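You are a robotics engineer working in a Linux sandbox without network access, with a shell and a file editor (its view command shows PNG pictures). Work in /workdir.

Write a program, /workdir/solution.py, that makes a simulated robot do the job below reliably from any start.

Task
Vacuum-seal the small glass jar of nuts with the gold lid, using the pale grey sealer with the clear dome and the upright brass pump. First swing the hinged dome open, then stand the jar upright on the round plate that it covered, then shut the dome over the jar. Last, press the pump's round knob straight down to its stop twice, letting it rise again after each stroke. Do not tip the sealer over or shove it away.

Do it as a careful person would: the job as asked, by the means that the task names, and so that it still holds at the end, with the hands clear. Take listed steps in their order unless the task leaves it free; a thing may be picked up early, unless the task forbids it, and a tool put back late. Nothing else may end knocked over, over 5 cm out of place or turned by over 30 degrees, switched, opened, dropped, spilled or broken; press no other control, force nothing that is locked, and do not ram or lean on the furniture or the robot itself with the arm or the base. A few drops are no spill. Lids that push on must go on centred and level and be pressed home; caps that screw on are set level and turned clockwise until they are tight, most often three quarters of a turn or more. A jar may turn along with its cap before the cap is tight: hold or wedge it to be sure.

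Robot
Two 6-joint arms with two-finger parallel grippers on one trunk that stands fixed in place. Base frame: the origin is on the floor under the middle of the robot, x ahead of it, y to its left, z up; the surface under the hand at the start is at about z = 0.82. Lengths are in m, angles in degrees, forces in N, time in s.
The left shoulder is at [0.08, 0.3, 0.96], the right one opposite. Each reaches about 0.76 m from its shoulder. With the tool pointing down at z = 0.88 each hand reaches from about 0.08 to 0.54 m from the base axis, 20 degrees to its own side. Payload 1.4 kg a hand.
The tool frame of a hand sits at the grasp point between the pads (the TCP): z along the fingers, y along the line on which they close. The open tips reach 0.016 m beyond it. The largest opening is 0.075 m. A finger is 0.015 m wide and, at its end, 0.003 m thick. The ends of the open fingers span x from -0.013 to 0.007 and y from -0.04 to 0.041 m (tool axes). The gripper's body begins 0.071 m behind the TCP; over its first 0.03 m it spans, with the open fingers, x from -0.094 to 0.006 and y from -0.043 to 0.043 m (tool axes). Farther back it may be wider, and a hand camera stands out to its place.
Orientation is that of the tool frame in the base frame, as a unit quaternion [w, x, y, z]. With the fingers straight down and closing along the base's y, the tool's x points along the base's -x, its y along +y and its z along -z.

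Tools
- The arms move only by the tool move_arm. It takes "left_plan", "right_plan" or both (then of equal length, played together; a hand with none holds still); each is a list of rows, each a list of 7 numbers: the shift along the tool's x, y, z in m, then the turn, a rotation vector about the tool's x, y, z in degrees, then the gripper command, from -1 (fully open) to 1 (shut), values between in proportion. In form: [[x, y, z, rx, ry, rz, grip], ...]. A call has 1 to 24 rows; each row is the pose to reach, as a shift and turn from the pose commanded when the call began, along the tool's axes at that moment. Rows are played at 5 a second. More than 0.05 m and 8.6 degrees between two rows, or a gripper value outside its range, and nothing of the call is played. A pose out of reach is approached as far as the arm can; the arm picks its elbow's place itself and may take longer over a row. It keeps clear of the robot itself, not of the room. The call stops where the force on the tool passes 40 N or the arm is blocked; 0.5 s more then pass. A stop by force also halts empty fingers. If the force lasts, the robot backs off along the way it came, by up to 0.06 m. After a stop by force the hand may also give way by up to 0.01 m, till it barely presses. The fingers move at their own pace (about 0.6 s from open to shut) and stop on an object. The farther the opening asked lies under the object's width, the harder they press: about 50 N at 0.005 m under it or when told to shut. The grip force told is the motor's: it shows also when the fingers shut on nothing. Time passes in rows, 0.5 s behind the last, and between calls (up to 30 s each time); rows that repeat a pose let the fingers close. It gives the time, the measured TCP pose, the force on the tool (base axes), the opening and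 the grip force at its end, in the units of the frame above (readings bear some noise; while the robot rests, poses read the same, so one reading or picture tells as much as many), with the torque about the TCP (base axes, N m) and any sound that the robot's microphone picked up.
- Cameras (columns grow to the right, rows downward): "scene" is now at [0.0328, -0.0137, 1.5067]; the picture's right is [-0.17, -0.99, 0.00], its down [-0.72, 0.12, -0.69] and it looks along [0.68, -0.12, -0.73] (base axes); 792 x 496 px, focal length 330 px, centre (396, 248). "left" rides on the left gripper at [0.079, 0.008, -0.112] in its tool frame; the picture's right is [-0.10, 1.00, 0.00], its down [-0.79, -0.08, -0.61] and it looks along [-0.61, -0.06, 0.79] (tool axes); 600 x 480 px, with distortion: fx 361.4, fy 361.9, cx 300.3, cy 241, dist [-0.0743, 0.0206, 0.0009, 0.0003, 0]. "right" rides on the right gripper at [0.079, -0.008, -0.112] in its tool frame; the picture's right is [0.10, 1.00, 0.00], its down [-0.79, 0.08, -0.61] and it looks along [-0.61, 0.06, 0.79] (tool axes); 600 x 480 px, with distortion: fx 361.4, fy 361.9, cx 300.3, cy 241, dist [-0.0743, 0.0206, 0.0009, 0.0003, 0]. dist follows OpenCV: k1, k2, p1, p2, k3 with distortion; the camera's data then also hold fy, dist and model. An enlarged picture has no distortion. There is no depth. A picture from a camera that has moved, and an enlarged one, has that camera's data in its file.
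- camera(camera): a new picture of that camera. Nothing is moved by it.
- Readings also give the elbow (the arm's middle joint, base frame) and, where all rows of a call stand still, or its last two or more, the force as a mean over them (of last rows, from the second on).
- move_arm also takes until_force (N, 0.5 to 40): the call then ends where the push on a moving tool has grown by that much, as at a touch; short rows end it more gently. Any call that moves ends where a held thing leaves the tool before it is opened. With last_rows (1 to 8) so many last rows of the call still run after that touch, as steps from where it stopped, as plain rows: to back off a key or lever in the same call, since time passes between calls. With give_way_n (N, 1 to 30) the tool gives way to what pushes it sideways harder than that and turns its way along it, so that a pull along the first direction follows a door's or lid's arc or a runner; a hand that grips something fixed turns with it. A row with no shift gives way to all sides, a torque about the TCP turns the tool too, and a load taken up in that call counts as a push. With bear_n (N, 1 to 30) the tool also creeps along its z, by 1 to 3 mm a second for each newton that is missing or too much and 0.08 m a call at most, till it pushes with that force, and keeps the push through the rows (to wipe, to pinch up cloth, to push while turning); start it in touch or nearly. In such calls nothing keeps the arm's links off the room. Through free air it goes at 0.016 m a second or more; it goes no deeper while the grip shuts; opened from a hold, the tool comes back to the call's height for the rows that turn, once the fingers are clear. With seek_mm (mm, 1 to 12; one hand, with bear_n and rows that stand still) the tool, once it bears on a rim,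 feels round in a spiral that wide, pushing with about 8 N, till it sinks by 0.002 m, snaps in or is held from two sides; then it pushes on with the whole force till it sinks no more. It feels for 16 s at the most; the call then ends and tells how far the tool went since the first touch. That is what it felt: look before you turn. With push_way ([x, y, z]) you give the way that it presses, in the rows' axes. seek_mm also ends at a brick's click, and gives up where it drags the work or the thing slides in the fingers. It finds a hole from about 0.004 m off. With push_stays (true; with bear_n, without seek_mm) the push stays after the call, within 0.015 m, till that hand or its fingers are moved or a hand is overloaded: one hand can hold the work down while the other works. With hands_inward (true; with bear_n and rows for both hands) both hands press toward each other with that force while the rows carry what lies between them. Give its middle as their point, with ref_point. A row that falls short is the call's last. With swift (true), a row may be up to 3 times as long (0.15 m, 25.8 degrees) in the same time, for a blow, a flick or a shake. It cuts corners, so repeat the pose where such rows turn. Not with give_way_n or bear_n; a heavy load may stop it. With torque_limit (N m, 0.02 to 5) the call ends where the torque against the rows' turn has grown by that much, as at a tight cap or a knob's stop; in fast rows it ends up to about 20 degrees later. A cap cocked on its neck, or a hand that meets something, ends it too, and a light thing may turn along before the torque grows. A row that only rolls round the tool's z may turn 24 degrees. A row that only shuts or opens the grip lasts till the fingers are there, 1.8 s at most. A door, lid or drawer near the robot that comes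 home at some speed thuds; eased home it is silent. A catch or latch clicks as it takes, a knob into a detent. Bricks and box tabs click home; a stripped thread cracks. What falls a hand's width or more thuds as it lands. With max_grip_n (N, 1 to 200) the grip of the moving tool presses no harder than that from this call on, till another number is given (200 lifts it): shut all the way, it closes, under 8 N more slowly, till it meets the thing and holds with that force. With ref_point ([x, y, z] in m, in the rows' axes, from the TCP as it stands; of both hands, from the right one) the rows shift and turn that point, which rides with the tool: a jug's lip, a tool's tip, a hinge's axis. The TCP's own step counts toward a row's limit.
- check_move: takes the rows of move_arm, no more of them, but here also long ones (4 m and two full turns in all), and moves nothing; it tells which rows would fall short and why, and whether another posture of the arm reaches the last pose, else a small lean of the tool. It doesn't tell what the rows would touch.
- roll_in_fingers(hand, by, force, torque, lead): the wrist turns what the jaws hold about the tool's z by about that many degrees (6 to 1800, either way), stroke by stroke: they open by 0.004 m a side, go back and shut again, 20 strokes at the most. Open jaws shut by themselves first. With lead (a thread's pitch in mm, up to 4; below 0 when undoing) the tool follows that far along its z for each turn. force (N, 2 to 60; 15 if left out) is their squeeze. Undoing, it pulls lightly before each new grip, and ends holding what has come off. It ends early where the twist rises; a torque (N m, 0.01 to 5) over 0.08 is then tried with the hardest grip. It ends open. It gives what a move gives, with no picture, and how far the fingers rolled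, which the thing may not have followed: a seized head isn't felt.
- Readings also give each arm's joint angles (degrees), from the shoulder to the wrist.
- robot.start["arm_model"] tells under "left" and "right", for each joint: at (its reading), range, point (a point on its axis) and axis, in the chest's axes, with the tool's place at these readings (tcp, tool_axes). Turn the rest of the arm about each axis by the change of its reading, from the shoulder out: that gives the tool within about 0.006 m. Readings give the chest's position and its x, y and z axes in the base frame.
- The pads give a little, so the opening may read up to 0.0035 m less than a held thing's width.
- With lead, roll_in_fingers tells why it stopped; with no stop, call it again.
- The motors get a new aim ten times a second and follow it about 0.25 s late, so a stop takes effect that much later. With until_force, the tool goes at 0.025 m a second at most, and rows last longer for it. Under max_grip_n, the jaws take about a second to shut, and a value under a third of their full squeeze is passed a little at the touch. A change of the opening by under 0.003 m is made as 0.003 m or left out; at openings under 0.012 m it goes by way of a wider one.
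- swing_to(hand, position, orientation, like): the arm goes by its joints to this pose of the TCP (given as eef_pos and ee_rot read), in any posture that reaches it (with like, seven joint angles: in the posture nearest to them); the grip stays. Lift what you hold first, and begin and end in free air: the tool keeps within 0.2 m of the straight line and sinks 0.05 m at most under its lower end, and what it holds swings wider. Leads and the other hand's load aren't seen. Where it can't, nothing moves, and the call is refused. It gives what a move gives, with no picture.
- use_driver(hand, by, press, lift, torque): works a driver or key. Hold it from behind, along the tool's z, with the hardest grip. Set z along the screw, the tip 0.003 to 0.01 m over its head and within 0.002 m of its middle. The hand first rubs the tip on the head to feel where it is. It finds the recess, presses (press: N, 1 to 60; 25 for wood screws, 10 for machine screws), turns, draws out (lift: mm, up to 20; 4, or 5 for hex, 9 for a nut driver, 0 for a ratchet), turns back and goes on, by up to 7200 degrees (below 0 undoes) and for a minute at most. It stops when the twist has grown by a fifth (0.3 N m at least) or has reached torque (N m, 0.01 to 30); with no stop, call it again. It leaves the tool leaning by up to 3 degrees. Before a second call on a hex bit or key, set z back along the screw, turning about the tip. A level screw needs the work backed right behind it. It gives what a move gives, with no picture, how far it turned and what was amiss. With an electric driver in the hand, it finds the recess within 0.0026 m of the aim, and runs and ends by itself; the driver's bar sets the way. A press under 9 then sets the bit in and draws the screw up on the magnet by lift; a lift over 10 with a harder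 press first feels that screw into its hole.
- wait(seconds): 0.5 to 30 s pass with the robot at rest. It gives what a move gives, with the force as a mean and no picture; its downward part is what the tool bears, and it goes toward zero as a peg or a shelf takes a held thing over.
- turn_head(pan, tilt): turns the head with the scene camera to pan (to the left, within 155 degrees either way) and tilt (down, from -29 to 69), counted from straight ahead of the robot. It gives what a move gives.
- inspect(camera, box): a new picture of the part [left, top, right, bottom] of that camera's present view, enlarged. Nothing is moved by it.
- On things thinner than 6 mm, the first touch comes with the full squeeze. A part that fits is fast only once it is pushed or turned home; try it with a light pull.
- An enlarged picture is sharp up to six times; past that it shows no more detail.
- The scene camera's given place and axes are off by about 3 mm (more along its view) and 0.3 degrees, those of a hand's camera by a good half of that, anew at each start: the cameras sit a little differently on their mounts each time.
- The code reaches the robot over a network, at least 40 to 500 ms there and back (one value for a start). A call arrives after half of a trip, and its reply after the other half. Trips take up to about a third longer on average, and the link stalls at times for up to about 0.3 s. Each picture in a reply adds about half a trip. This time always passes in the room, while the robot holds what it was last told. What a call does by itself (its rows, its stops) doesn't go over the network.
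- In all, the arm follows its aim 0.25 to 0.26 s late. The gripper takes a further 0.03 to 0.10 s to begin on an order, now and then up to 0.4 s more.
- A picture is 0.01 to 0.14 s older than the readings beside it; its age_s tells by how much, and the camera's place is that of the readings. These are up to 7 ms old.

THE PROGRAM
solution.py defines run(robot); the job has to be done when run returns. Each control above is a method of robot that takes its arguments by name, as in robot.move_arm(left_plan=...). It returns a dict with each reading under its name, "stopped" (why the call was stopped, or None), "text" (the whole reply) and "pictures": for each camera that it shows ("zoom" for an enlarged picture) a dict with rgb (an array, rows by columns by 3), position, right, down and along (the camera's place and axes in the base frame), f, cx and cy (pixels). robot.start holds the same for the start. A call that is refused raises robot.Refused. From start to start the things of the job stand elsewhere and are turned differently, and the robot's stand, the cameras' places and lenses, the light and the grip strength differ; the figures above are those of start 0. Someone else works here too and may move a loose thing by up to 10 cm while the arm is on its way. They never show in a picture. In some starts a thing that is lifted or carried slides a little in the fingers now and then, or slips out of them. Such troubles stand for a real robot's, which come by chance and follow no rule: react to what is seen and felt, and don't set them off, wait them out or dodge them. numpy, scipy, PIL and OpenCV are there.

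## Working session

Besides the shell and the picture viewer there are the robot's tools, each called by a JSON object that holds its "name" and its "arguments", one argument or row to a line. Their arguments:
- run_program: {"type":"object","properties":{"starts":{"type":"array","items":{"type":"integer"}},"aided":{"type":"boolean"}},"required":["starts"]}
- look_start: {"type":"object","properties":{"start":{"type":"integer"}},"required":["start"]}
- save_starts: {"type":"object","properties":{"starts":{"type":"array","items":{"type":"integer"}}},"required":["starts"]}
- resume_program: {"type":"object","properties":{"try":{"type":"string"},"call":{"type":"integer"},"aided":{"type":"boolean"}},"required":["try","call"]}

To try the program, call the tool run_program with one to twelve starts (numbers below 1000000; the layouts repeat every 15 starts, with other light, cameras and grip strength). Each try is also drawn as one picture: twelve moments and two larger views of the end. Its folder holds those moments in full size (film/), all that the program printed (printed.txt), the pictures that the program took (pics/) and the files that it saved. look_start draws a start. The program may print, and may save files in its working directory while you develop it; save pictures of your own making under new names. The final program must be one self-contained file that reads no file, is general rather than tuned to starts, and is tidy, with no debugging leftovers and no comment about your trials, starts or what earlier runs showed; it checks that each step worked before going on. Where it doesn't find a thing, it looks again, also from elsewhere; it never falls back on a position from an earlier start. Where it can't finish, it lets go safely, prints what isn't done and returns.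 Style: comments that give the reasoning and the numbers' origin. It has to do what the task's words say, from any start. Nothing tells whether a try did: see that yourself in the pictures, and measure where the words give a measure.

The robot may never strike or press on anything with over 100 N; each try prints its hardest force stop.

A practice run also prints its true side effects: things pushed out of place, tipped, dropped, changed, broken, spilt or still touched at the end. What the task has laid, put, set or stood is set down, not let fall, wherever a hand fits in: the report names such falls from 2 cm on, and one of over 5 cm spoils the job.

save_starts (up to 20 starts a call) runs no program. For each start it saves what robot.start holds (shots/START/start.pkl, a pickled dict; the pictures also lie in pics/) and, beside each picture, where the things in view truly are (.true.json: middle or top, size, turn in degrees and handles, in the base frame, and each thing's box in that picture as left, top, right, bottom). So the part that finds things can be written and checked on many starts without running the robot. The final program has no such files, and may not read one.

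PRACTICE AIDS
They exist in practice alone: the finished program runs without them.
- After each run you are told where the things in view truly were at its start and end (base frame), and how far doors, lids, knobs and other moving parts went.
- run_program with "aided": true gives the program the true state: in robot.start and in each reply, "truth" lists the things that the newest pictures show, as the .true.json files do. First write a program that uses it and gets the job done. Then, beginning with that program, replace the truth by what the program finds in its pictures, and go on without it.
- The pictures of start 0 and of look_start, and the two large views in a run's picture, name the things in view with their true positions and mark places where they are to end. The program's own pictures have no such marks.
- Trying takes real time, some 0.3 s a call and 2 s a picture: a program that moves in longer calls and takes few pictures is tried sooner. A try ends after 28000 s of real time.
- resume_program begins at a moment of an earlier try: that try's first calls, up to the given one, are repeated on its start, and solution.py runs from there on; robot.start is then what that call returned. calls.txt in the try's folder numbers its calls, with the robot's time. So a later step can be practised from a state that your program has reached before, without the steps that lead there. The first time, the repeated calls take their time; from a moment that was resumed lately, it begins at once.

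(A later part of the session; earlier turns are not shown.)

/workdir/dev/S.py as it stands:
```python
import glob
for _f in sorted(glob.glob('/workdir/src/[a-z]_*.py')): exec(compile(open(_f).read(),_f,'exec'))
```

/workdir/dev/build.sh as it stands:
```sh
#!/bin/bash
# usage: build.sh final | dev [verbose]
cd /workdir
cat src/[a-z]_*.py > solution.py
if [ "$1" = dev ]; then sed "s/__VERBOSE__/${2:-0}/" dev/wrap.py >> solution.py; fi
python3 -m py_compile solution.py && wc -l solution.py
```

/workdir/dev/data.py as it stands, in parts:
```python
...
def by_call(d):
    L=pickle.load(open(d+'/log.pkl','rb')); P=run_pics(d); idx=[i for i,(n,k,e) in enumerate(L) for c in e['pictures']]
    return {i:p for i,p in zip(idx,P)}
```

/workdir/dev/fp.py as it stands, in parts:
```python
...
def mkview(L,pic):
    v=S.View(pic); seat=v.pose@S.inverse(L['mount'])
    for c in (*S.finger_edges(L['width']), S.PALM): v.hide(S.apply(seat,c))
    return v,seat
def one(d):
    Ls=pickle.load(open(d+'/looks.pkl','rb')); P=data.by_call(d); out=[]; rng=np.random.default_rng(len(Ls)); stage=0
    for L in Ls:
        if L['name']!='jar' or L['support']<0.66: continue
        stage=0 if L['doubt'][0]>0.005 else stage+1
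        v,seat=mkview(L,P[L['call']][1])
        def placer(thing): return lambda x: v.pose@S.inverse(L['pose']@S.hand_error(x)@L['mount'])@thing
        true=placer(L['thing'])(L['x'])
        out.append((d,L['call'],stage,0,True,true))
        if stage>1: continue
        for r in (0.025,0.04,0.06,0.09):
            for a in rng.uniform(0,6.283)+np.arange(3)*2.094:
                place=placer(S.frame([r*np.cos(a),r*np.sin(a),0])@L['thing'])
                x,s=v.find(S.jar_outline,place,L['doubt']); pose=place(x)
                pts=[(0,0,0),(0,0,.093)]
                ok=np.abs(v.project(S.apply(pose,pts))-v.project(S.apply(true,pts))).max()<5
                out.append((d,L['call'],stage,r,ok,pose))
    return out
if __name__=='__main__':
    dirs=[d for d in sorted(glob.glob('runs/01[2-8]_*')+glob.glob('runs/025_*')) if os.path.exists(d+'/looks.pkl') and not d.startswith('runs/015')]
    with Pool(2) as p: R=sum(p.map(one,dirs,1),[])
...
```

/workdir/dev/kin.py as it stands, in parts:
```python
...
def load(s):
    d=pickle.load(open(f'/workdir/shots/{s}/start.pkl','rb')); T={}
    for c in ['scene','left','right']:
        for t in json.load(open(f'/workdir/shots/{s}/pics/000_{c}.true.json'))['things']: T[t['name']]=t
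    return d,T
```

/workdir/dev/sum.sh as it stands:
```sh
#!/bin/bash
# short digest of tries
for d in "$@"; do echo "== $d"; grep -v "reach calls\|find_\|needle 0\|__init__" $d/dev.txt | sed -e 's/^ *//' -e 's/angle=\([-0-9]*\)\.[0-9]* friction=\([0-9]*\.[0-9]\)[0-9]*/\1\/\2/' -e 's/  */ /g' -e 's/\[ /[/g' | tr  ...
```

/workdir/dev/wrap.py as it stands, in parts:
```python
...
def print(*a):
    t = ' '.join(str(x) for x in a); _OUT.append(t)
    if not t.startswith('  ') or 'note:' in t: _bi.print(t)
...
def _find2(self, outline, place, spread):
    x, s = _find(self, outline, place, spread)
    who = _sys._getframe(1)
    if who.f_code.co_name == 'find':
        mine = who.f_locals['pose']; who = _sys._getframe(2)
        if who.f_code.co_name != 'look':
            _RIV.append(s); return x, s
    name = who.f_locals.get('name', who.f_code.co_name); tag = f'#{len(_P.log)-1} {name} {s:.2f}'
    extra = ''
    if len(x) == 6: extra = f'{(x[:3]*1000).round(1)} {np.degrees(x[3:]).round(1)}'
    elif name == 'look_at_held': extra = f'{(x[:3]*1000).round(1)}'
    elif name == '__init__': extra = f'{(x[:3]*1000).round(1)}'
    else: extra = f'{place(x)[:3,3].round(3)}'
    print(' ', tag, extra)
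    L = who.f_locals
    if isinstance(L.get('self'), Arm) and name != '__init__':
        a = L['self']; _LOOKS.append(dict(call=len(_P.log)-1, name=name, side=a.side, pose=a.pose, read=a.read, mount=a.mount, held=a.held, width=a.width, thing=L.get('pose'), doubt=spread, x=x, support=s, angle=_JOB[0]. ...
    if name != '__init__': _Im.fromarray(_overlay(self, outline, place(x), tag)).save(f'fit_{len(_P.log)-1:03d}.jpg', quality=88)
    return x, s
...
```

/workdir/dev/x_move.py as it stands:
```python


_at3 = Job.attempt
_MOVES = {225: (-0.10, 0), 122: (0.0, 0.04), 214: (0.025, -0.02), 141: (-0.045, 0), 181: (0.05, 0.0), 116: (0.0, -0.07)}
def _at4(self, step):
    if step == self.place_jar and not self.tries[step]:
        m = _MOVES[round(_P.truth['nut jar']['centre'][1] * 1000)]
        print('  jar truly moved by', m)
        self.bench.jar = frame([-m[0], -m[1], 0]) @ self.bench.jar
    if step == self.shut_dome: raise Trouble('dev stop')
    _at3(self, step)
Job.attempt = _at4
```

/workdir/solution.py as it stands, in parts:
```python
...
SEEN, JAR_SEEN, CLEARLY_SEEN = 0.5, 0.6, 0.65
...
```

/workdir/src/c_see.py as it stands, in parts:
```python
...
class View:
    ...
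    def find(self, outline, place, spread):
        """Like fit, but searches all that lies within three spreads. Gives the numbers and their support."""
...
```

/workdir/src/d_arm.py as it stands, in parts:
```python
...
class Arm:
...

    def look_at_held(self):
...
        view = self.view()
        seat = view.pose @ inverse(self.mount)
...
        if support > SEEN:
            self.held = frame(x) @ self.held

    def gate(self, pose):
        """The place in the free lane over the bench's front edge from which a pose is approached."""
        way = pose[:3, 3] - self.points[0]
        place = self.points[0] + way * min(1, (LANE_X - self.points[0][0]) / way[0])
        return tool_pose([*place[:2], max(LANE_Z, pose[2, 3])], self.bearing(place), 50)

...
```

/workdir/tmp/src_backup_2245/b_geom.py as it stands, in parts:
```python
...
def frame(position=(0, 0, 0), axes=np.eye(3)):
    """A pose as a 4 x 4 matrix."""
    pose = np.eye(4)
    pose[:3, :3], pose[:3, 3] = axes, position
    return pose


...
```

View /workdir/tmp/m.png

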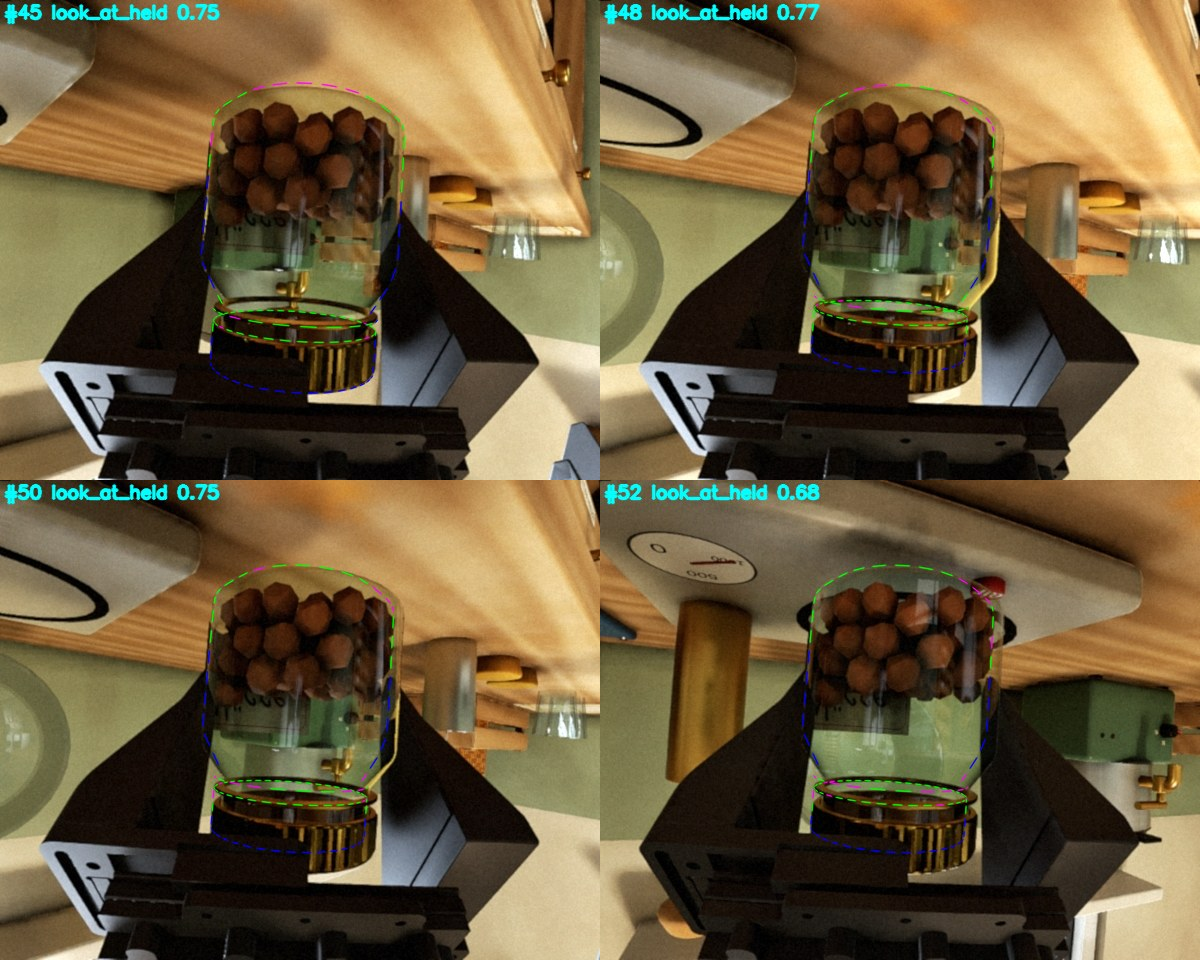

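```bash
cd /workdir; cat > dev/fp11.py <<'EOF'
"""look_at_held: near fit against wide search"""
import sys, pickle, os, glob, time; sys.path.insert(0,'dev')
from fp import *
def run(d):
    Ls=pickle.load(open(d+'/looks.pkl','rb')); P=data.by_call(d); out=[]; rng=np.random.default_rng(1+len(Ls)); first=None
    for L in Ls:
        if L['name']=='jar': first=None
        if L['name']!='look_at_held': continue
        if first is None:
            if L['support']<0.66: first=False
            else: first=S.frame(L['x'])@L['held']; belief0=L['held']
        else: belief0=first
        if first is False: continue
        v,seat=mkview(L,P[L['call']][1])
        true=first; down=-true[:3,2]; fwd=true[:3,0]
        for dz,dx in [(0,0),(0.005,rng.uniform(-.004,.002)),(0.01,rng.uniform(-.008,.003)),(rng.uniform(0.012,.025),rng.uniform(-.015,.005))]:
            belief=S.frame(-dz*down-dx*fwd)@(true if dz else belief0); res=[]
            place=lambda x: seat@S.frame(x)@belief
            for sp in (0.001,0.002,0.01):
                x,s=v.find(S.jar_outline,place,[sp,0.001,sp]); e=(S.frame(x)@belief-true)[:3,3]
                res.append((s,e@down*1000,e@fwd*1000))
            out.append((d,L['call'],dz,res))
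    return out
if __name__=='__main__':
    dirs=[d for d in sorted(glob.glob('runs/01[2-8]_*')+glob.glob('runs/02[5-9]_*')) if os.path.exists(d+'/looks.pkl') and not d.startswith('runs/015')]
    with Pool(2) as p: R=sum(p.map(run,dirs,1),[])
    pickle.dump(R,open('tmp/fp11.pkl','wb'))
    for name,sel in (('still',lambda z:z==0),('5',lambda z:z==0.005),('10',lambda z:z==0.01),('big',lambda z:z>0.01)):
        A=np.array([r[3] for r in R if sel(r[2])])
        for near in (0,1):
          for mg in (-1,0.03,0.05,0.08,0.12):
            pick=np.where((A[:,2,0]>A[:,near,0]+mg)[:,None],A[:,2],A[:,near]); e=np.hypot(pick[:,1],pick[:,2])
            print(name,len(A),'near',near,'margin',mg,'bad>5',(e>5).sum(),'bad>10',(e>10).sum(),'max vert',abs(pick[:,1]).max().round(1),'max fwd',abs(pick[:,2]).max().round(1),'min sup',pick[:,0].min().round(2))
EOF
time python3 dev/fp11.py
```

```text
still 66 near 0 margin -1 bad>5 4 bad>10 1 max vert 3.3 max fwd 13.5 min sup 0.65
still 66 near 0 margin 0.03 bad>5 3 bad>10 0 max vert 3.3 max fwd 8.4 min sup 0.66
still 66 near 0 margin 0.05 bad>5 2 bad>10 0 max vert 3.3 max fwd 8.4 min sup 0.66
still 66 near 0 margin 0.08 bad>5 0 bad>10 0 max vert 0.8 max fwd 1.7 min sup 0.66
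still 66 near 0 margin 0.12 bad>5 0 bad>10 0 max vert 0.8 max fwd 1.7 min sup 0.66
still 66 near 1 margin -1 bad>5 4 bad>10 1 max vert 3.3 max fwd 13.5 min sup 0.65
still 66 near 1 margin 0.03 bad>5 2 bad>10 0 max vert 3.3 max fwd 8.4 min sup 0.65
still 66 near 1 margin 0.05 bad>5 2 bad>10 0 max vert 3.3 max fwd 8.4 min sup 0.65
still 66 near 1 margin 0.08 bad>5 0 bad>10 0 max vert 1.3 max fwd 2.5 min sup 0.65
still 66 near 1 margin 0.12 bad>5 0 bad>10 0 max vert 1.3 max fwd 2.5 min sup 0.65
5 66 near 0 margin -1 bad>5 17 bad>10 9 max vert 3.4 max fwd 15.8 min sup 0.63
5 66 near 0 margin 0.03 bad>5 13 bad>10 7 max vert 3.4 max fwd 15.8 min sup 0.63
5 66 near 0 margin 0.05 bad>5 13 bad>10 7 max vert 3.4 max fwd 15.8 min sup 0.63
5 66 near 0 margin 0.08 bad>5 14 bad>10 7 max vert 5.0 max fwd 15.8 min sup 0.59
5 66 near 0 margin 0.12 bad>5 14 bad>10 3 max vert 5.7 max fwd 13.4 min sup 0.57
5 66 near 1 margin -1 bad>5 17 bad>10 9 max vert 3.4 max fwd 15.8 min sup 0.63
5 66 near 1 margin 0.03 bad>5 5 bad>10 0 max vert 3.3 max fwd 8.3 min sup 0.67
5 66 near 1 margin 0.05 bad>5 5 bad>10 0 max vert 3.3 max fwd 8.3 min sup 0.67
5 66 near 1 margin 0.08 bad>5 5 bad>10 0 max vert 3.3 max fwd 8.3 min sup 0.67
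5 66 near 1 margin 0.12 bad>5 4 bad>10 0 max vert 5.6 max fwd 5.4 min sup 0.66
10 66 near 0 margin -1 bad>5 9 bad>10 4 max vert 7.2 max fwd 18.0 min sup 0.65
10 66 near 0 margin 0.03 bad>5 9 bad>10 4 max vert 7.2 max fwd 18.0 min sup 0.65
10 66 near 0 margin 0.05 bad>5 9 bad>10 4 max vert 7.2 max fwd 18.0 min sup 0.65
10 66 near 0 margin 0.08 bad>5 10 bad>10 4 max vert 7.2 max fwd 18.0 min sup 0.61
10 66 near 0 margin 0.12 bad>5 11 bad>10 5 max vert 7.7 max fwd 14.4 min sup 0.55
10 66 near 1 margin -1 bad>5 9 bad>10 4 max vert 7.2 max fwd 18.0 min sup 0.65
10 66 near 1 margin 0.03 bad>5 10 bad>10 3 max vert 7.2 max fwd 18.0 min sup 0.65
10 66 near 1 margin 0.05 bad>5 11 bad>10 3 max vert 7.2 max fwd 14.4 min sup 0.61
10 66 near 1 margin 0.08 bad>5 12 bad>10 3 max vert 7.2 max fwd 13.3 min sup 0.6
10 66 near 1 margin 0.12 bad>5 19 bad>10 3 max vert 7.2 max fwd 10.7 min sup 0.56
big 66 near 0 margin -1 bad>5 13 bad>10 6 max vert 3.7 max fwd 17.6 min sup 0.63
big 66 near 0 margin 0.03 bad>5 13 bad>10 6 max vert 3.7 max fwd 17.6 min sup 0.63
big 66 near 0 margin 0.05 bad>5 13 bad>10 6 max vert 3.7 max fwd 17.6 min sup 0.63
big 66 near 0 margin 0.08 bad>5 13 bad>10 6 max vert 3.7 max fwd 17.6 min sup 0.63
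big 66 near 0 margin 0.12 bad>5 13 bad>10 6 max vert 3.7 max fwd 17.6 min sup 0.63
big 66 near 1 margin -1 bad>5 13 bad>10 6 max vert 3.7 max fwd 17.6 min sup 0.63
big 66 near 1 margin 0.03 bad>5 13 bad>10 6 max vert 3.7 max fwd 17.6 min sup 0.63
big 66 near 1 margin 0.05 bad>5 13 bad>10 6 max vert 3.7 max fwd 17.6 min sup 0.63
big 66 near 1 margin 0.08 bad>5 13 bad>10 6 max vert 3.7 max fwd 17.6 min sup 0.63
big 66 near 1 margin 0.12 bad>5 13 bad>10 6 max vert 3.7 max fwd 17.6 min sup 0.63
real	1m25.372s
user	2m36.276s
sys	0m2.824s
```

```bash
cd /workdir; grep -n "def look_at_held" -A 9 src/d_arm.py; python3 - <<'EOF'
p='src/d_arm.py'; s=open(p).read()
a=s.index("    def look_at_held(self):"); b=s.index("    def gate(self, pose):")
s=s[:a]+'''    def look_at_held(self):
        """The jar may slide in the fingers by 0.03 m or so; this finds where it sits now. A long slide has
        to fit clearly better than a short one, since the glass's inner wall looks like a jar farther off."""
        view = self.view()
        seat = view.pose @ inverse(self.mount)
        near, far = (view.find(jar_outline, lambda x: seat @ frame(x) @ self.held, [spread, 0.001, spread])
                     for spread in (0.002, 0.01))
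        x, support = far if far[1] > near[1] + 0.08 else near
        if support > SEEN:
            self.held = frame(x) @ self.held

'''+s[b:]
open(p,'w').write(s)
p='dev/wrap.py'; s=open(p).read()
s=s.replace("    name = who.f_locals.get(","    if who.f_code.co_name == '<genexpr>': who = who.f_back\n    name = who.f_locals.get(")
open(p,'w').write(s)
EOF
grep -n "who" dev/wrap.py; dev/build.sh dev; cat dev/x_move.py >> solution.py
```

```text
194:    def look_at_held(self):
195-        """The jar may slide in the fingers, by up to their length on the glass; this finds where it sits now."""
196-        view = self.view()
197-        seat = view.pose @ inverse(self.mount)
198-        x, support = view.find(jar_outline, lambda x: seat @ frame(x) @ self.held, [0.01, 0.001, 0.01])
199-        if support > SEEN:
200-            self.held = frame(x) @ self.held
201-
202-    def gate(self, pose):
203-        """The place in the free lane over the bench's front edge from which a pose is approached."""
42:    who = _sys._getframe(1)
43:    if who.f_code.co_name == 'find':
44:        mine = who.f_locals['pose']; who = _sys._getframe(2)
45:        if who.f_code.co_name != 'look':
47:    if who.f_code.co_name == '<genexpr>': who = who.f_back
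48:    name = who.f_locals.get('name', who.f_code.co_name); tag = f'#{len(_P.log)-1} {name} {s:.2f}'
55:    L = who.f_locals
1265 solution.py
```

{"name": "run_program", "arguments": {
  "starts": [63],
  "aided": true
}}

```text
start 63: the program ran to its end; ended at 116 s after 75 calls; force stops 0; side effects: none; picture: runs/027_start63/film.png
truly, at the start (base frame, m): vacuum bell middle [0.486, -0.08, 0.925], turned to -0.0 degrees (shut 0.0, open 88.0); nut jar middle [0.514, 0.141, 0.864], turned -36.0 degrees; vacuum bell plate top [0.49, -0.08, 0.85], turned -90.0 degrees; vacuum pump middle [0.51, -0.205, 1.026], slid to -0.0 (shut 0.0, open 0.065); crown cap middle [0.409, -0.37, 0.823], turned 90.0 degrees; crown cap middle [0.419, -0.415, 0.823], turned 90.0 degrees; beeswax cake middle [0.42, 0.345, 0.831], turned 90.0 degrees; candle mould middle [0.43, 0.25, 0.865], turned 90.0 degrees; uncapped cider bottle middle [0.53, -0.385, 0.915], turned -90.0 degrees; crown cap middle [0.418, -0.46, 0.823], turned 90.0 degrees; beeswax cake middle [0.42, 0.42, 0.831], turned 90.0 degrees; jar vacuum bell middle [0.48, -0.12, 0.89], turned -90.0 degrees; uncapped cider bottle middle [0.53, -0.46, 0.915], turned -90.0 degrees; crown cap middle [0.417, -0.505, 0.823], turned 90.0 degrees; vent button middle [0.39, -0.08, 0.852], slid to -0.0 (shut 0.0, open 0.003); nut jar lid middle [0.514, 0.141, 0.905], turned -36.0 degrees
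truly, at the end (base frame, m): vacuum bell middle [0.634, -0.08, 0.959], turned to 85.6 degrees (shut 0.0, open 88.0); nut jar middle [0.493, -0.078, 0.894], turned -51.0 degrees; vacuum bell plate top [0.49, -0.08, 0.85], turned -90.0 degrees; vacuum pump middle [0.51, -0.205, 1.026], slid to -0.0 (shut 0.0, open 0.065); candle mould middle [0.43, 0.25, 0.865], turned 90.0 degrees; beeswax cake middle [0.42, 0.345, 0.831], turned 90.0 degrees; crown cap middle [0.409, -0.37, 0.823], turned 90.0 degrees; beeswax cake middle [0.42, 0.42, 0.831], turned 90.0 degrees; crown cap middle [0.419, -0.415, 0.823], turned 90.0 degrees; uncapped cider bottle middle [0.53, -0.385, 0.915], turned -90.0 degrees; crown cap middle [0.418, -0.46, 0.823], turned 90.0 degrees; vent button middle [0.39, -0.08, 0.852], slid to -0.0 (shut 0.0, open 0.003); nut jar lid middle [0.493, -0.078, 0.935], turned -51.0 degrees; jar vacuum bell middle [0.48, -0.12, 0.89], turned -90.0 degrees; uncapped cider bottle middle [0.53, -0.46, 0.915], turned -90.0 degrees; crown cap middle [0.417, -0.505, 0.823], turned 90.0 degrees
truly, parts that move: vacuum bell turns from 0 (shut) to 88 (open) degrees: -0 at the start, -0 to 85.6 on the way, 85.6 at the end; vacuum pump slides from 0 (shut) to 65 (open) mm: -0 at the start, -0 to -0 on the way, -0 at the end; vent button slides from 0 (shut) to 3 (open) mm: -0 at the start, -0 to -0 on the way, -0 at the end; press bench crown cap drawer slides from 0 (shut) to 344 (open) mm: 0 at the start, 0 to 0 on the way, 0 at the end; wax tap turns from 0 (shut) to 90 (open) degrees: 0 at the start, 0 to 0 on the way, 0 at the end; press bench candle drawer slides from 0 (shut) to 344 (open) mm: 0 at the start, 0 to 0 on the way, 0 at the end; crown capper lever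 turns from 0 (shut) to 72 (open) degrees: 0 at the start, 0 to 0 on the way, 0 at the end; wax melter dial turns from 0 (shut) to 160 (open) degrees: 0 at the start, 0 to 0 on the way, 0 at the end
place_jar: the left hand doesn't see the jar where it was; looking again.
Gave up: dev stop. Not done: shut dome, pump.
```

```bash
cd /workdir; dev/sum.sh runs/027_start63; tail -12 solution.py | head -4
```

```text
== runs/027_start63
t=8.3 angle=0.0 jar-plate=[23. 220. -30.] nb=2 TRUE angle=-0.0 jar-plate=[24. 221. -30.];
 open_dome;#11 sealer 0.95 [-1. -1.9 2.7] [2.8 -0.5 -2.9];#14 dome 0.90 [1.1 0.5 -0.1] [-0.2 0.2 -0.1];#18 grip w=0.0109 f=18.0;52/3.5;72/3.1;80/3.0;85/2.8;#24 grip w=0.0745 f=0.2;t=48.9 angle=85.5 jar-plate=[24. 221. -31.] nb=2 TRUE angle=85.6 jar-plate=[24. 221. -30.];jar truly moved by (-0.045, 0);
 place_jar;arm=left skew=0 pitch=40;#34 jar 0.68 [3.6 5.9 12.9] [-2.3 -3.8 -0.6];rivals .61 .58 .90;place_jar: the left hand doesn't see the jar where it was; looking again.;t=61.8 angle=85.5 jar-plate=[23. 220. -30.] nb=2 TRUE angle=85.6 jar-plate=[24. 221. -30.];
 place_jar;arm=right skew=0 pitch=45;#44 jar 0.89 [-1.8 -0.1 -0.9] [-0.4 3.6 0.5];rivals .69 .90 .91 .87 .75 .38;#47 jar 0.83 [0.5 -1. 1.1] [-0.4 0.6 0.7];rivals .59 .71 .62 .49 .46 .32;#50 jar 0.81 [1.4 2.1 -0.8] [0.2 -0.2 -0.6];rivals .66 .70 .77 .57 .46 .41;#52 jar 0.78 [1. -0.4 1.6] [-0.5 -0.9 0.6];rivals .62 .68 .71 .52 .53 .32;#53 grip w=0.07 f=35.6;#56 look_at_held 0.81 [0.1 0. -0.1];#56 look_at_held 0.81 [0.1 0. -0.1];#58 look_at_held 0.83 [-0. -0. 0.];#58 look_at_held 0.83 [-0. -0. 0.];#61 look_at_held 0.74 [0. 0. 0.];#61 look_at_held 0.74 [0. 0. 0.];#62 sealer 0.92 [-1.2 1.8 0.1] [0.4 -0.2 0.3];#65 look_at_held 0.77 [0.1 -0. -0. ];#65 look_at_held 0.77 [0.1 -0. -0. ];#68 grip w=0.0751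 f=0.2;t=114.5 angle=85.5 jar-plate=[3. 2. -0.] nb=2 TRUE angle=85.6 jar-plate=[3. 2. 0.];Gave up: dev stop. Not done: shut dome, pump.;


_at3 = Job.attempt
_MOVES = {225: (-0.10, 0), 122: (0.0, 0.04), 214: (0.025, -0.02), 141: (-0.045, 0), 181: (0.05, 0.0), 116: (0.0, -0.07)}
```

{"name": "run_program", "arguments": {
  "starts": [61,62,65],
  "aided": true
}}

```text
start 61: the program ran to its end; ended at 133 s after 82 calls; force stops 0; side effects: none; picture: runs/028_start61/film.png
truly, at the start (base frame, m): vacuum bell middle [0.657, -0.07, 0.925], turned to -0.0 degrees (shut 0.0, open 88.0); nut jar middle [0.478, 0.122, 0.864], turned -77.0 degrees; vacuum pump middle [0.681, -0.195, 1.026], slid to -0.0 (shut 0.0, open 0.065); candle mould middle [0.48, 0.3, 0.865], turned 90.0 degrees; crown cap middle [0.459, -0.32, 0.823], turned 90.0 degrees; crown cap middle [0.469, -0.365, 0.823], turned 90.0 degrees; beeswax cake middle [0.47, 0.395, 0.831], turned 90.0 degrees; crown cap middle [0.468, -0.41, 0.823], turned 90.0 degrees; crown cap middle [0.467, -0.455, 0.823], turned 90.0 degrees; uncapped cider bottle middle [0.58, -0.335, 0.915], turned -90.0 degrees; beeswax cake middle [0.47, 0.47, 0.831], turned 90.0 degrees; nut jar lid middle [0.478, 0.122, 0.905], turned -77.0 degrees; uncapped cider bottle middle [0.58, -0.41, 0.915], turned -90.0 degrees; press bench crown cap drawer middle [0.548, 0.393, 0.688], slid to 0.0 (shut 0.0, open 0.344); vent button middle [0.561, -0.07, 0.852], slid to -0.0 (shut 0.0, open 0.003); wax tap middle [0.687, 0.362, 1.003], turned to 0.0 degrees (shut 0.0, open 90.0)
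truly, at the end (base frame, m): vacuum bell middle [0.791, -0.07, 0.966], turned to 77.5 degrees (shut 0.0, open 88.0); nut jar middle [0.663, -0.07, 0.894], turned -109.0 degrees; vacuum bell plate top [0.662, -0.069, 0.85], turned -90.0 degrees; vacuum pump middle [0.681, -0.195, 1.026], slid to -0.0 (shut 0.0, open 0.065); candle mould middle [0.48, 0.3, 0.865], turned 90.0 degrees; crown cap middle [0.459, -0.32, 0.823], turned 90.0 degrees; beeswax cake middle [0.47, 0.395, 0.831], turned 90.0 degrees; crown cap middle [0.469, -0.365, 0.823], turned 90.0 degrees; crown cap middle [0.468, -0.41, 0.823], turned 90.0 degrees; beeswax cake middle [0.47, 0.47, 0.831], turned 90.0 degrees; crown cap middle [0.467, -0.455, 0.823], turned 90.0 degrees; uncapped cider bottle middle [0.58, -0.335, 0.915], turned -90.0 degrees; uncapped cider bottle middle [0.58, -0.41, 0.915], turned -90.0 degrees; wax tap middle [0.687, 0.362, 1.003], turned to 0.0 degrees (shut 0.0, open 90.0); vent button middle [0.562, -0.069, 0.852], slid to -0.0 (shut 0.0, open 0.003); apple pulp cake middle [0.47, -0.62, 0.845], turned 90.0 degrees
truly, parts that move: vacuum bell turns from 0 (shut) to 88 (open) degrees: -0 at the start, -0 to 77.5 on the way, 77.5 at the end; vacuum pump slides from 0 (shut) to 65 (open) mm: -0 at the start, -0 to -0 on the way, -0 at the end; press bench crown cap drawer slides from 0 (shut) to 344 (open) mm: 0 at the start, 0 to 0 on the way, 0 at the end; vent button slides from 0 (shut) to 3 (open) mm: -0 at the start, -0 to -0 on the way, -0 at the end; wax tap turns from 0 (shut) to 90 (open) degrees: 0 at the start, 0 to 0 on the way, 0 at the end; press bench candle drawer slides from 0 (shut) to 344 (open) mm: 0 at the start, 0 to 0 on the way, 0 at the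 end; crown capper lever turns from 0 (shut) to 72 (open) degrees: 0 at the start, 0 to 0 on the way, 0 at the end; wax melter dial turns from 0 (shut) to 160 (open) degrees: 0 at the start, 0 to 0 on the way, 0 at the end
place_jar: the right hand doesn't see the jar where it was; looking again.
Gave up: dev stop. Not done: shut dome, pump.

start 62: the program ran to its end; ended at 105 s after 67 calls; force stops 0; side effects: none; picture: runs/028_start62/film.png
truly, at the start (base frame, m): vacuum bell middle [0.64, -0.07, 0.925], turned to -0.0 degrees (shut 0.0, open 88.0); nut jar middle [0.42, 0.214, 0.864], turned -22.0 degrees; vacuum bell plate top [0.644, -0.07, 0.85], turned -90.0 degrees; vacuum pump middle [0.664, -0.195, 1.026], slid to -0.0 (shut 0.0, open 0.065); candle mould middle [0.48, 0.3, 0.865], turned 90.0 degrees; crown cap middle [0.459, -0.32, 0.823], turned 90.0 degrees; nut jar lid middle [0.42, 0.214, 0.905], turned -22.0 degrees; crown cap middle [0.469, -0.365, 0.823], turned 90.0 degrees; beeswax cake middle [0.47, 0.395, 0.831], turned 90.0 degrees; crown cap middle [0.468, -0.41, 0.823], turned 90.0 degrees; crown cap middle [0.467, -0.455, 0.823], turned 90.0 degrees; uncapped cider bottle middle [0.58, -0.335, 0.915], turned -90.0 degrees; beeswax cake middle [0.47, 0.47, 0.831], turned 90.0 degrees; uncapped cider bottle middle [0.58, -0.41, 0.915], turned -90.0 degrees; press bench crown cap drawer middle [0.548, 0.393, 0.688], slid to 0.0 (shut 0.0, open 0.344); vent button middle [0.544, -0.07, 0.852], slid to -0.0 (shut 0.0, open 0.003)
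truly, at the end (base frame, m): vacuum bell middle [0.779, -0.07, 0.963], turned to 80.8 degrees (shut 0.0, open 88.0); nut jar middle [0.649, -0.07, 0.894], turned -52.0 degrees; vacuum bell plate top [0.644, -0.07, 0.85], turned -90.0 degrees; vacuum pump middle [0.664, -0.195, 1.026], slid to -0.0 (shut 0.0, open 0.065); candle mould middle [0.48, 0.3, 0.865], turned 90.0 degrees; crown cap middle [0.459, -0.32, 0.823], turned 90.0 degrees; beeswax cake middle [0.47, 0.395, 0.831], turned 90.0 degrees; crown cap middle [0.469, -0.365, 0.823], turned 90.0 degrees; crown cap middle [0.468, -0.41, 0.823], turned 90.0 degrees; beeswax cake middle [0.47, 0.47, 0.831], turned 90.0 degrees; crown cap middle [0.467, -0.455, 0.823], turned 90.0 degrees; uncapped cider bottle middle [0.58, -0.335, 0.915], turned -90.0 degrees; uncapped cider bottle middle [0.58, -0.41, 0.915], turned -90.0 degrees; vent button middle [0.544, -0.07, 0.852], slid to -0.0 (shut 0.0, open 0.003); wax tap middle [0.687, 0.362, 1.003], turned to 0.0 degrees (shut 0.0, open 90.0); apple pulp cake middle [0.47, -0.62, 0.845], turned 90.0 degrees
truly, parts that move: vacuum bell turns from 0 (shut) to 88 (open) degrees: -0 at the start, -0 to 80.8 on the way, 80.8 at the end; vacuum pump slides from 0 (shut) to 65 (open) mm: -0 at the start, -0 to -0 on the way, -0 at the end; press bench crown cap drawer slides from 0 (shut) to 344 (open) mm: 0 at the start, 0 to 0 on the way, 0 at the end; vent button slides from 0 (shut) to 3 (open) mm: -0 at the start, -0 to -0 on the way, -0 at the end; wax tap turns from 0 (shut) to 90 (open) degrees: 0 at the start, 0 to 0 on the way, 0 at the end; press bench candle drawer slides from 0 (shut) to 344 (open) mm: 0 at the start, 0 to 0 on the way, 0 at the end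; crown capper lever turns from 0 (shut) to 72 (open) degrees: 0 at the start, 0 to 0 on the way, 0 at the end; wax melter dial turns from 0 (shut) to 160 (open) degrees: 0 at the start, 0 to 0 on the way, 0 at the end
Gave up: dev stop. Not done: shut dome, pump.

start 65: the program ran to its end; ended at 134 s after 75 calls; force stops 0; side effects: none; picture: runs/028_start65/film.png
truly, at the start (base frame, m): vacuum bell middle [0.536, -0.116, 0.925], turned to -0.0 degrees (shut 0.0, open 88.0); nut jar middle [0.471, 0.116, 0.864], turned -120.0 degrees; vacuum bell plate top [0.54, -0.116, 0.85], turned -90.0 degrees; vacuum pump middle [0.56, -0.241, 1.026], slid to -0.0 (shut 0.0, open 0.065); candle mould middle [0.48, 0.3, 0.865], turned 90.0 degrees; crown cap middle [0.459, -0.32, 0.823], turned 90.0 degrees; crown cap middle [0.469, -0.365, 0.823], turned 90.0 degrees; beeswax cake middle [0.47, 0.395, 0.831], turned 90.0 degrees; crown cap middle [0.468, -0.41, 0.823], turned 90.0 degrees; crown cap middle [0.467, -0.455, 0.823], turned 90.0 degrees; uncapped cider bottle middle [0.58, -0.335, 0.915], turned -90.0 degrees; vent button middle [0.44, -0.116, 0.852], slid to -0.0 (shut 0.0, open 0.003); beeswax cake middle [0.47, 0.47, 0.831], turned 90.0 degrees; jar vacuum bell middle [0.53, -0.156, 0.89], turned -90.0 degrees; nut jar lid middle [0.471, 0.116, 0.905], turned -120.0 degrees; uncapped cider bottle middle [0.58, -0.41, 0.915], turned -90.0 degrees
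truly, at the end (base frame, m): vacuum bell middle [0.681, -0.116, 0.96], turned to 84.1 degrees (shut 0.0, open 88.0); nut jar middle [0.546, -0.116, 0.894], turned -145.0 degrees; vacuum bell plate top [0.54, -0.116, 0.85], turned -90.0 degrees; vacuum pump middle [0.56, -0.241, 1.026], slid to -0.0 (shut 0.0, open 0.065); candle mould middle [0.48, 0.3, 0.865], turned 90.0 degrees; crown cap middle [0.459, -0.32, 0.823], turned 90.0 degrees; crown cap middle [0.469, -0.365, 0.823], turned 90.0 degrees; beeswax cake middle [0.47, 0.395, 0.831], turned 90.0 degrees; vent button middle [0.44, -0.116, 0.852], slid to -0.0 (shut 0.0, open 0.003); crown cap middle [0.468, -0.41, 0.823], turned 90.0 degrees; crown cap middle [0.467, -0.455, 0.823], turned 90.0 degrees; beeswax cake middle [0.47, 0.47, 0.831], turned 90.0 degrees; nut jar lid middle [0.546, -0.117, 0.935], turned -145.0 degrees; uncapped cider bottle middle [0.58, -0.335, 0.915], turned -90.0 degrees; jar vacuum bell middle [0.53, -0.156, 0.89], turned -90.0 degrees; uncapped cider bottle middle [0.58, -0.41, 0.915], turned -90.0 degrees
truly, parts that move: vacuum bell turns from 0 (shut) to 88 (open) degrees: -0 at the start, -0 to 84.1 on the way, 84.1 at the end; vacuum pump slides from 0 (shut) to 65 (open) mm: -0 at the start, -0 to -0 on the way, -0 at the end; vent button slides from 0 (shut) to 3 (open) mm: -0 at the start, -0 to -0 on the way, -0 at the end; press bench crown cap drawer slides from 0 (shut) to 344 (open) mm: 0 at the start, 0 to 0 on the way, 0 at the end; wax tap turns from 0 (shut) to 90 (open) degrees: 0 at the start, 0 to 0 on the way, 0 at the end; press bench candle drawer slides from 0 (shut) to 344 (open) mm: 0 at the start, 0 to 0 on the way, 0 at the end; crown capper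 lever turns from 0 (shut) to 72 (open) degrees: 0 at the start, 0 to 0 on the way, 0 at the end; wax melter dial turns from 0 (shut) to 160 (open) degrees: 0 at the start, 0 to 0 on the way, 0 at the end
place_jar: the right hand doesn't see the jar where it was; looking again.
Gave up: dev stop. Not done: shut dome, pump.
```

```bash
cd /workdir; dev/sum.sh runs/028_start6[125] | grep -v open_dome | sed 's/rivals[ .0-9]*;//g'; cat runs/028_start65/printed.txt; grep -c . runs/028_start65/calls.txt
```

```text
== runs/028_start61
t=9.2 angle=0.0 jar-plate=[-186. 192. -30.] nb=4 TRUE angle=-0.0 jar-plate=[-183. 192. -30.];
 place_jar;arm=right skew=-0 pitch=40;#33 jar 0.64 [-2.1 -14.3 -20.1] [4.2 4.5 3.1];#36 jar 0.59 [3.7 -4.5 -2.4] [1.6 1.6 -0.6];place_jar: the right hand doesn't see the jar where it was; looking again.;t=68.9 angle=78.0 jar-plate=[-187. 192. -30.] nb=4 TRUE angle=77.4 jar-plate=[-184. 192. -30.];
 place_jar;arm=right skew=0 pitch=35;#46 jar 0.79 [-6.9 -1.8 8.5] [0.4 4. 0.7];#49 jar 0.81 [2.1 -3.2 -0.4] [0.7 0.5 0.1];#51 jar 0.76 [1.8 -1.1 0.8] [0.3 -0.3 -0. ];#55 jar 0.79 [-1.1 -0.3 1. ] [0.1 -0.2 -0.1];#57 jar 0.78 [0.8 -2.5 0.1] [-0.1 0.4 0.7];#58 grip w=0.0712 f=31.3;#62 look_at_held 0.71 [1.6 -0.9 -2.2];#62 look_at_held 0.72 [1.8 -0.9 -2.3];#64 look_at_held 0.75 [0.1 0.2 -0.1];#64 look_at_held 0.75 [0.2 0.2 -0.2];#66 look_at_held 0.64 [-0.7 0.7 0.7];#66 look_at_held 0.67 [-7.4 1. 12.8];#67 sealer 0.93 [-3.1 3.4 5.1] [-3.1 -1.1 -1.6];#70 look_at_held 0.73 [3. -0.9 -2.6];#70 look_at_held 0.73 [3.1 -0.9 -2.7];#72 look_at_held 0.70 [0. 0. 0.];#72 look_at_held 0.70 [0. 0. 0.];#75 grip w=0.0752 f=0.0;t=131.6 angle=78.0 jar-plate=[1. -0. 1.] nb=5 TRUE angle=77.5 jar-plate=[1. 0. 0.];Gave up: dev stop. Not done: shut dome, pump.;
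== runs/028_start62
t=8.5 angle=0.0 jar-plate=[-223. 284. -31.] nb=2 TRUE angle=-0.0 jar-plate=[-224. 284. -30.];
 place_jar;arm=right skew=0 pitch=40;#33 jar 0.78 [-0.5 11.3 0.9] [-3.4 2.5 -2.1];#36 jar 0.80 [2.1 5.5 -1.8] [-0.6 0.2 -1. ];#42 jar 0.79 [0.8 0.4 1.9] [-0.1 0. 0.1];#44 jar 0.76 [0.7 1.4 1.9] [-0.1 -0.6 -0.1];#45 grip w=0.0691 f=30.0;#49 look_at_held 0.75 [0. 0. 0.];#49 look_at_held 0.75 [0. 0. 0.];#51 look_at_held 0.76 [0.3 -0.4 -0.1];#51 look_at_held 0.76 [0.3 -0.4 -0.1];#53 look_at_held 0.75 [0. -0.1 -0.1];#53 look_at_held 0.75 [-0. -0.1 -0. ];#54 sealer 0.98 [-1.6 -19.1 -2.2] [3.9 -0.9 3.6];#57 look_at_held 0.78 [0. 0. 0.];#57 look_at_held 0.78 [0. 0. 0.];#60 grip w=0.0749 f=0.1;t=103.5 angle=80.5 jar-plate=[4. -0. 0.] nb=2 TRUE angle=80.8 jar-plate=[5. 0. 0.];Gave up: dev stop. Not done: shut dome, pump.;
== runs/028_start65
t=9.8 angle=0.0 jar-plate=[-70. 232. -30.] nb=4 TRUE angle=-0.0 jar-plate=[-69. 232. -30.];
 place_jar;arm=right skew=0 pitch=40;#33 jar 0.52 [7. -7.9 2.4] [3.3 7.1 0.5];place_jar: the right hand doesn't see the jar where it was; looking again.;t=69.5 angle=84.5 jar-plate=[-70. 232. -30.] nb=3 TRUE angle=84.1 jar-plate=[-69. 232. -30.];
 place_jar;arm=right skew=0 pitch=40;#43 jar 0.92 [-3.9 0.6 -1. ] [0.3 1.2 -0.6];#46 jar 0.81 [1.9 -0.6 -1.4] [-0.3 0.2 0.6];#50 jar 0.82 [-0.8 0.5 2.4] [0.1 -0.1 -0.2];#52 jar 0.76 [1.1 0.2 1. ] [0.1 -0.3 -0.2];#53 grip w=0.0689 f=34.4;#57 look_at_held 0.80 [0.1 0.3 -0. ];#57 look_at_held 0.80 [0.1 0.3 -0. ];#59 look_at_held 0.81 [0.1 0.1 -0.1];#59 look_at_held 0.81 [0.1 0.1 -0.1];#61 look_at_held 0.73 [-0.1 0. 0.1];#61 look_at_held 0.73 [-0.1 0. 0.1];#62 sealer 0.96 [-0.6 -0.7 -1.4] [-0.1 -0.7 0.2];#65 look_at_held 0.77 [0.2 0. -0.1];#65 look_at_held 0.76 [0.2 0. -0.1];#68 grip w=0.0751 f=0.1;t=132.1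 angle=84.5 jar-plate=[6. 0. 0.] nb=3 TRUE angle=84.1 jar-plate=[6. 0. 0.];Gave up: dev stop. Not done: shut dome, pump.;
place_jar: the right hand doesn't see the jar where it was; looking again.
Gave up: dev stop. Not done: shut dome, pump.
75
```

```bash
cd /workdir; cat > dev/w.py <<'EOF'
import pickle,glob,numpy as np,sys
for d in sorted(glob.glob('runs/02[2-9]_*')+glob.glob('runs/0[3-9]*')):
    try: log=pickle.load(open(d+'/log.pkl','rb'))
    except Exception: continue
    out=[]
    for n,k,e in log:
        for s in ('left','right'):
            p=k.get(s+'_plan')
            if p and abs(p[-1][6]-(1-2*0.066/0.075))<0.01: out.append(f"{e[s+'_gripper_width']*1000:.1f}/{e[s+'_finger_force']:.0f}"+('!' if e['stopped'] else ''))
    print(d[5:],' '.join(out))
EOF
python3 dev/w.py
```

```text
022_start40 
023_start40 
025_start45 71.0/30 71.0/30 71.0/30 71.0/30 71.0/30 71.0/31 71.0/30 71.0/30 71.0/30
025_start46 70.6/30 70.6/31 70.6/31 70.6/31 70.8/31 70.8/31 70.8/32 70.8/31 70.8/31 70.8/31 70.8/31 70.3/31 70.5/32 70.5/32 70.5/31 70.5/32 70.3/32 70.3/32 70.3/32 70.3/31
025_start47 69.3/25 69.3/25 69.3/26 69.3/25 69.3/25 69.3/25 69.3/26 69.3/26 69.3/26 69.3/26
025_start48 71.1/37 71.2/37 65.8/0! 69.2/30 69.2/31 69.2/31 69.2/31 69.2/31 69.2/31 69.2/31 69.2/31 71.3/36 71.3/36 71.3/36 71.3/36 71.3/37 71.3/36 71.3/36 71.3/36
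025_start49 70.3/31 70.3/31 70.3/31 65.5/0! 69.3/26 69.3/26 69.3/27 69.3/26 69.3/26 69.3/27 69.3/26 69.3/26 69.3/27 69.3/27
025_start50 71.0/36 71.0/36 71.0/36 71.0/36 71.0/35 71.0/36 71.0/36 71.0/35 71.0/36
026_start51 69.1/27 69.1/26 69.1/26 69.1/26 69.1/26 69.1/26 69.1/26 69.1/26 69.1/26 69.1/26 69.1/26
027_start63 70.0/36 69.7/36 69.7/36 69.7/35 69.7/35 69.7/36 69.7/36 69.7/35 69.7/36 69.7/36
028_start61 71.2/31 71.2/31 71.2/31 71.2/32 71.2/31 71.2/31 69.6/24 69.6/25 69.6/24 69.6/24 69.6/24
028_start62 69.1/30 69.4/31 69.4/31 69.4/31 69.4/31 69.4/31 69.4/31 69.4/31 69.1/30 69.1/31
028_start65 68.9/34 68.9/34 68.9/35 68.9/35 68.9/34 68.9/34 68.9/34 68.9/35 68.9/35 68.9/35
```

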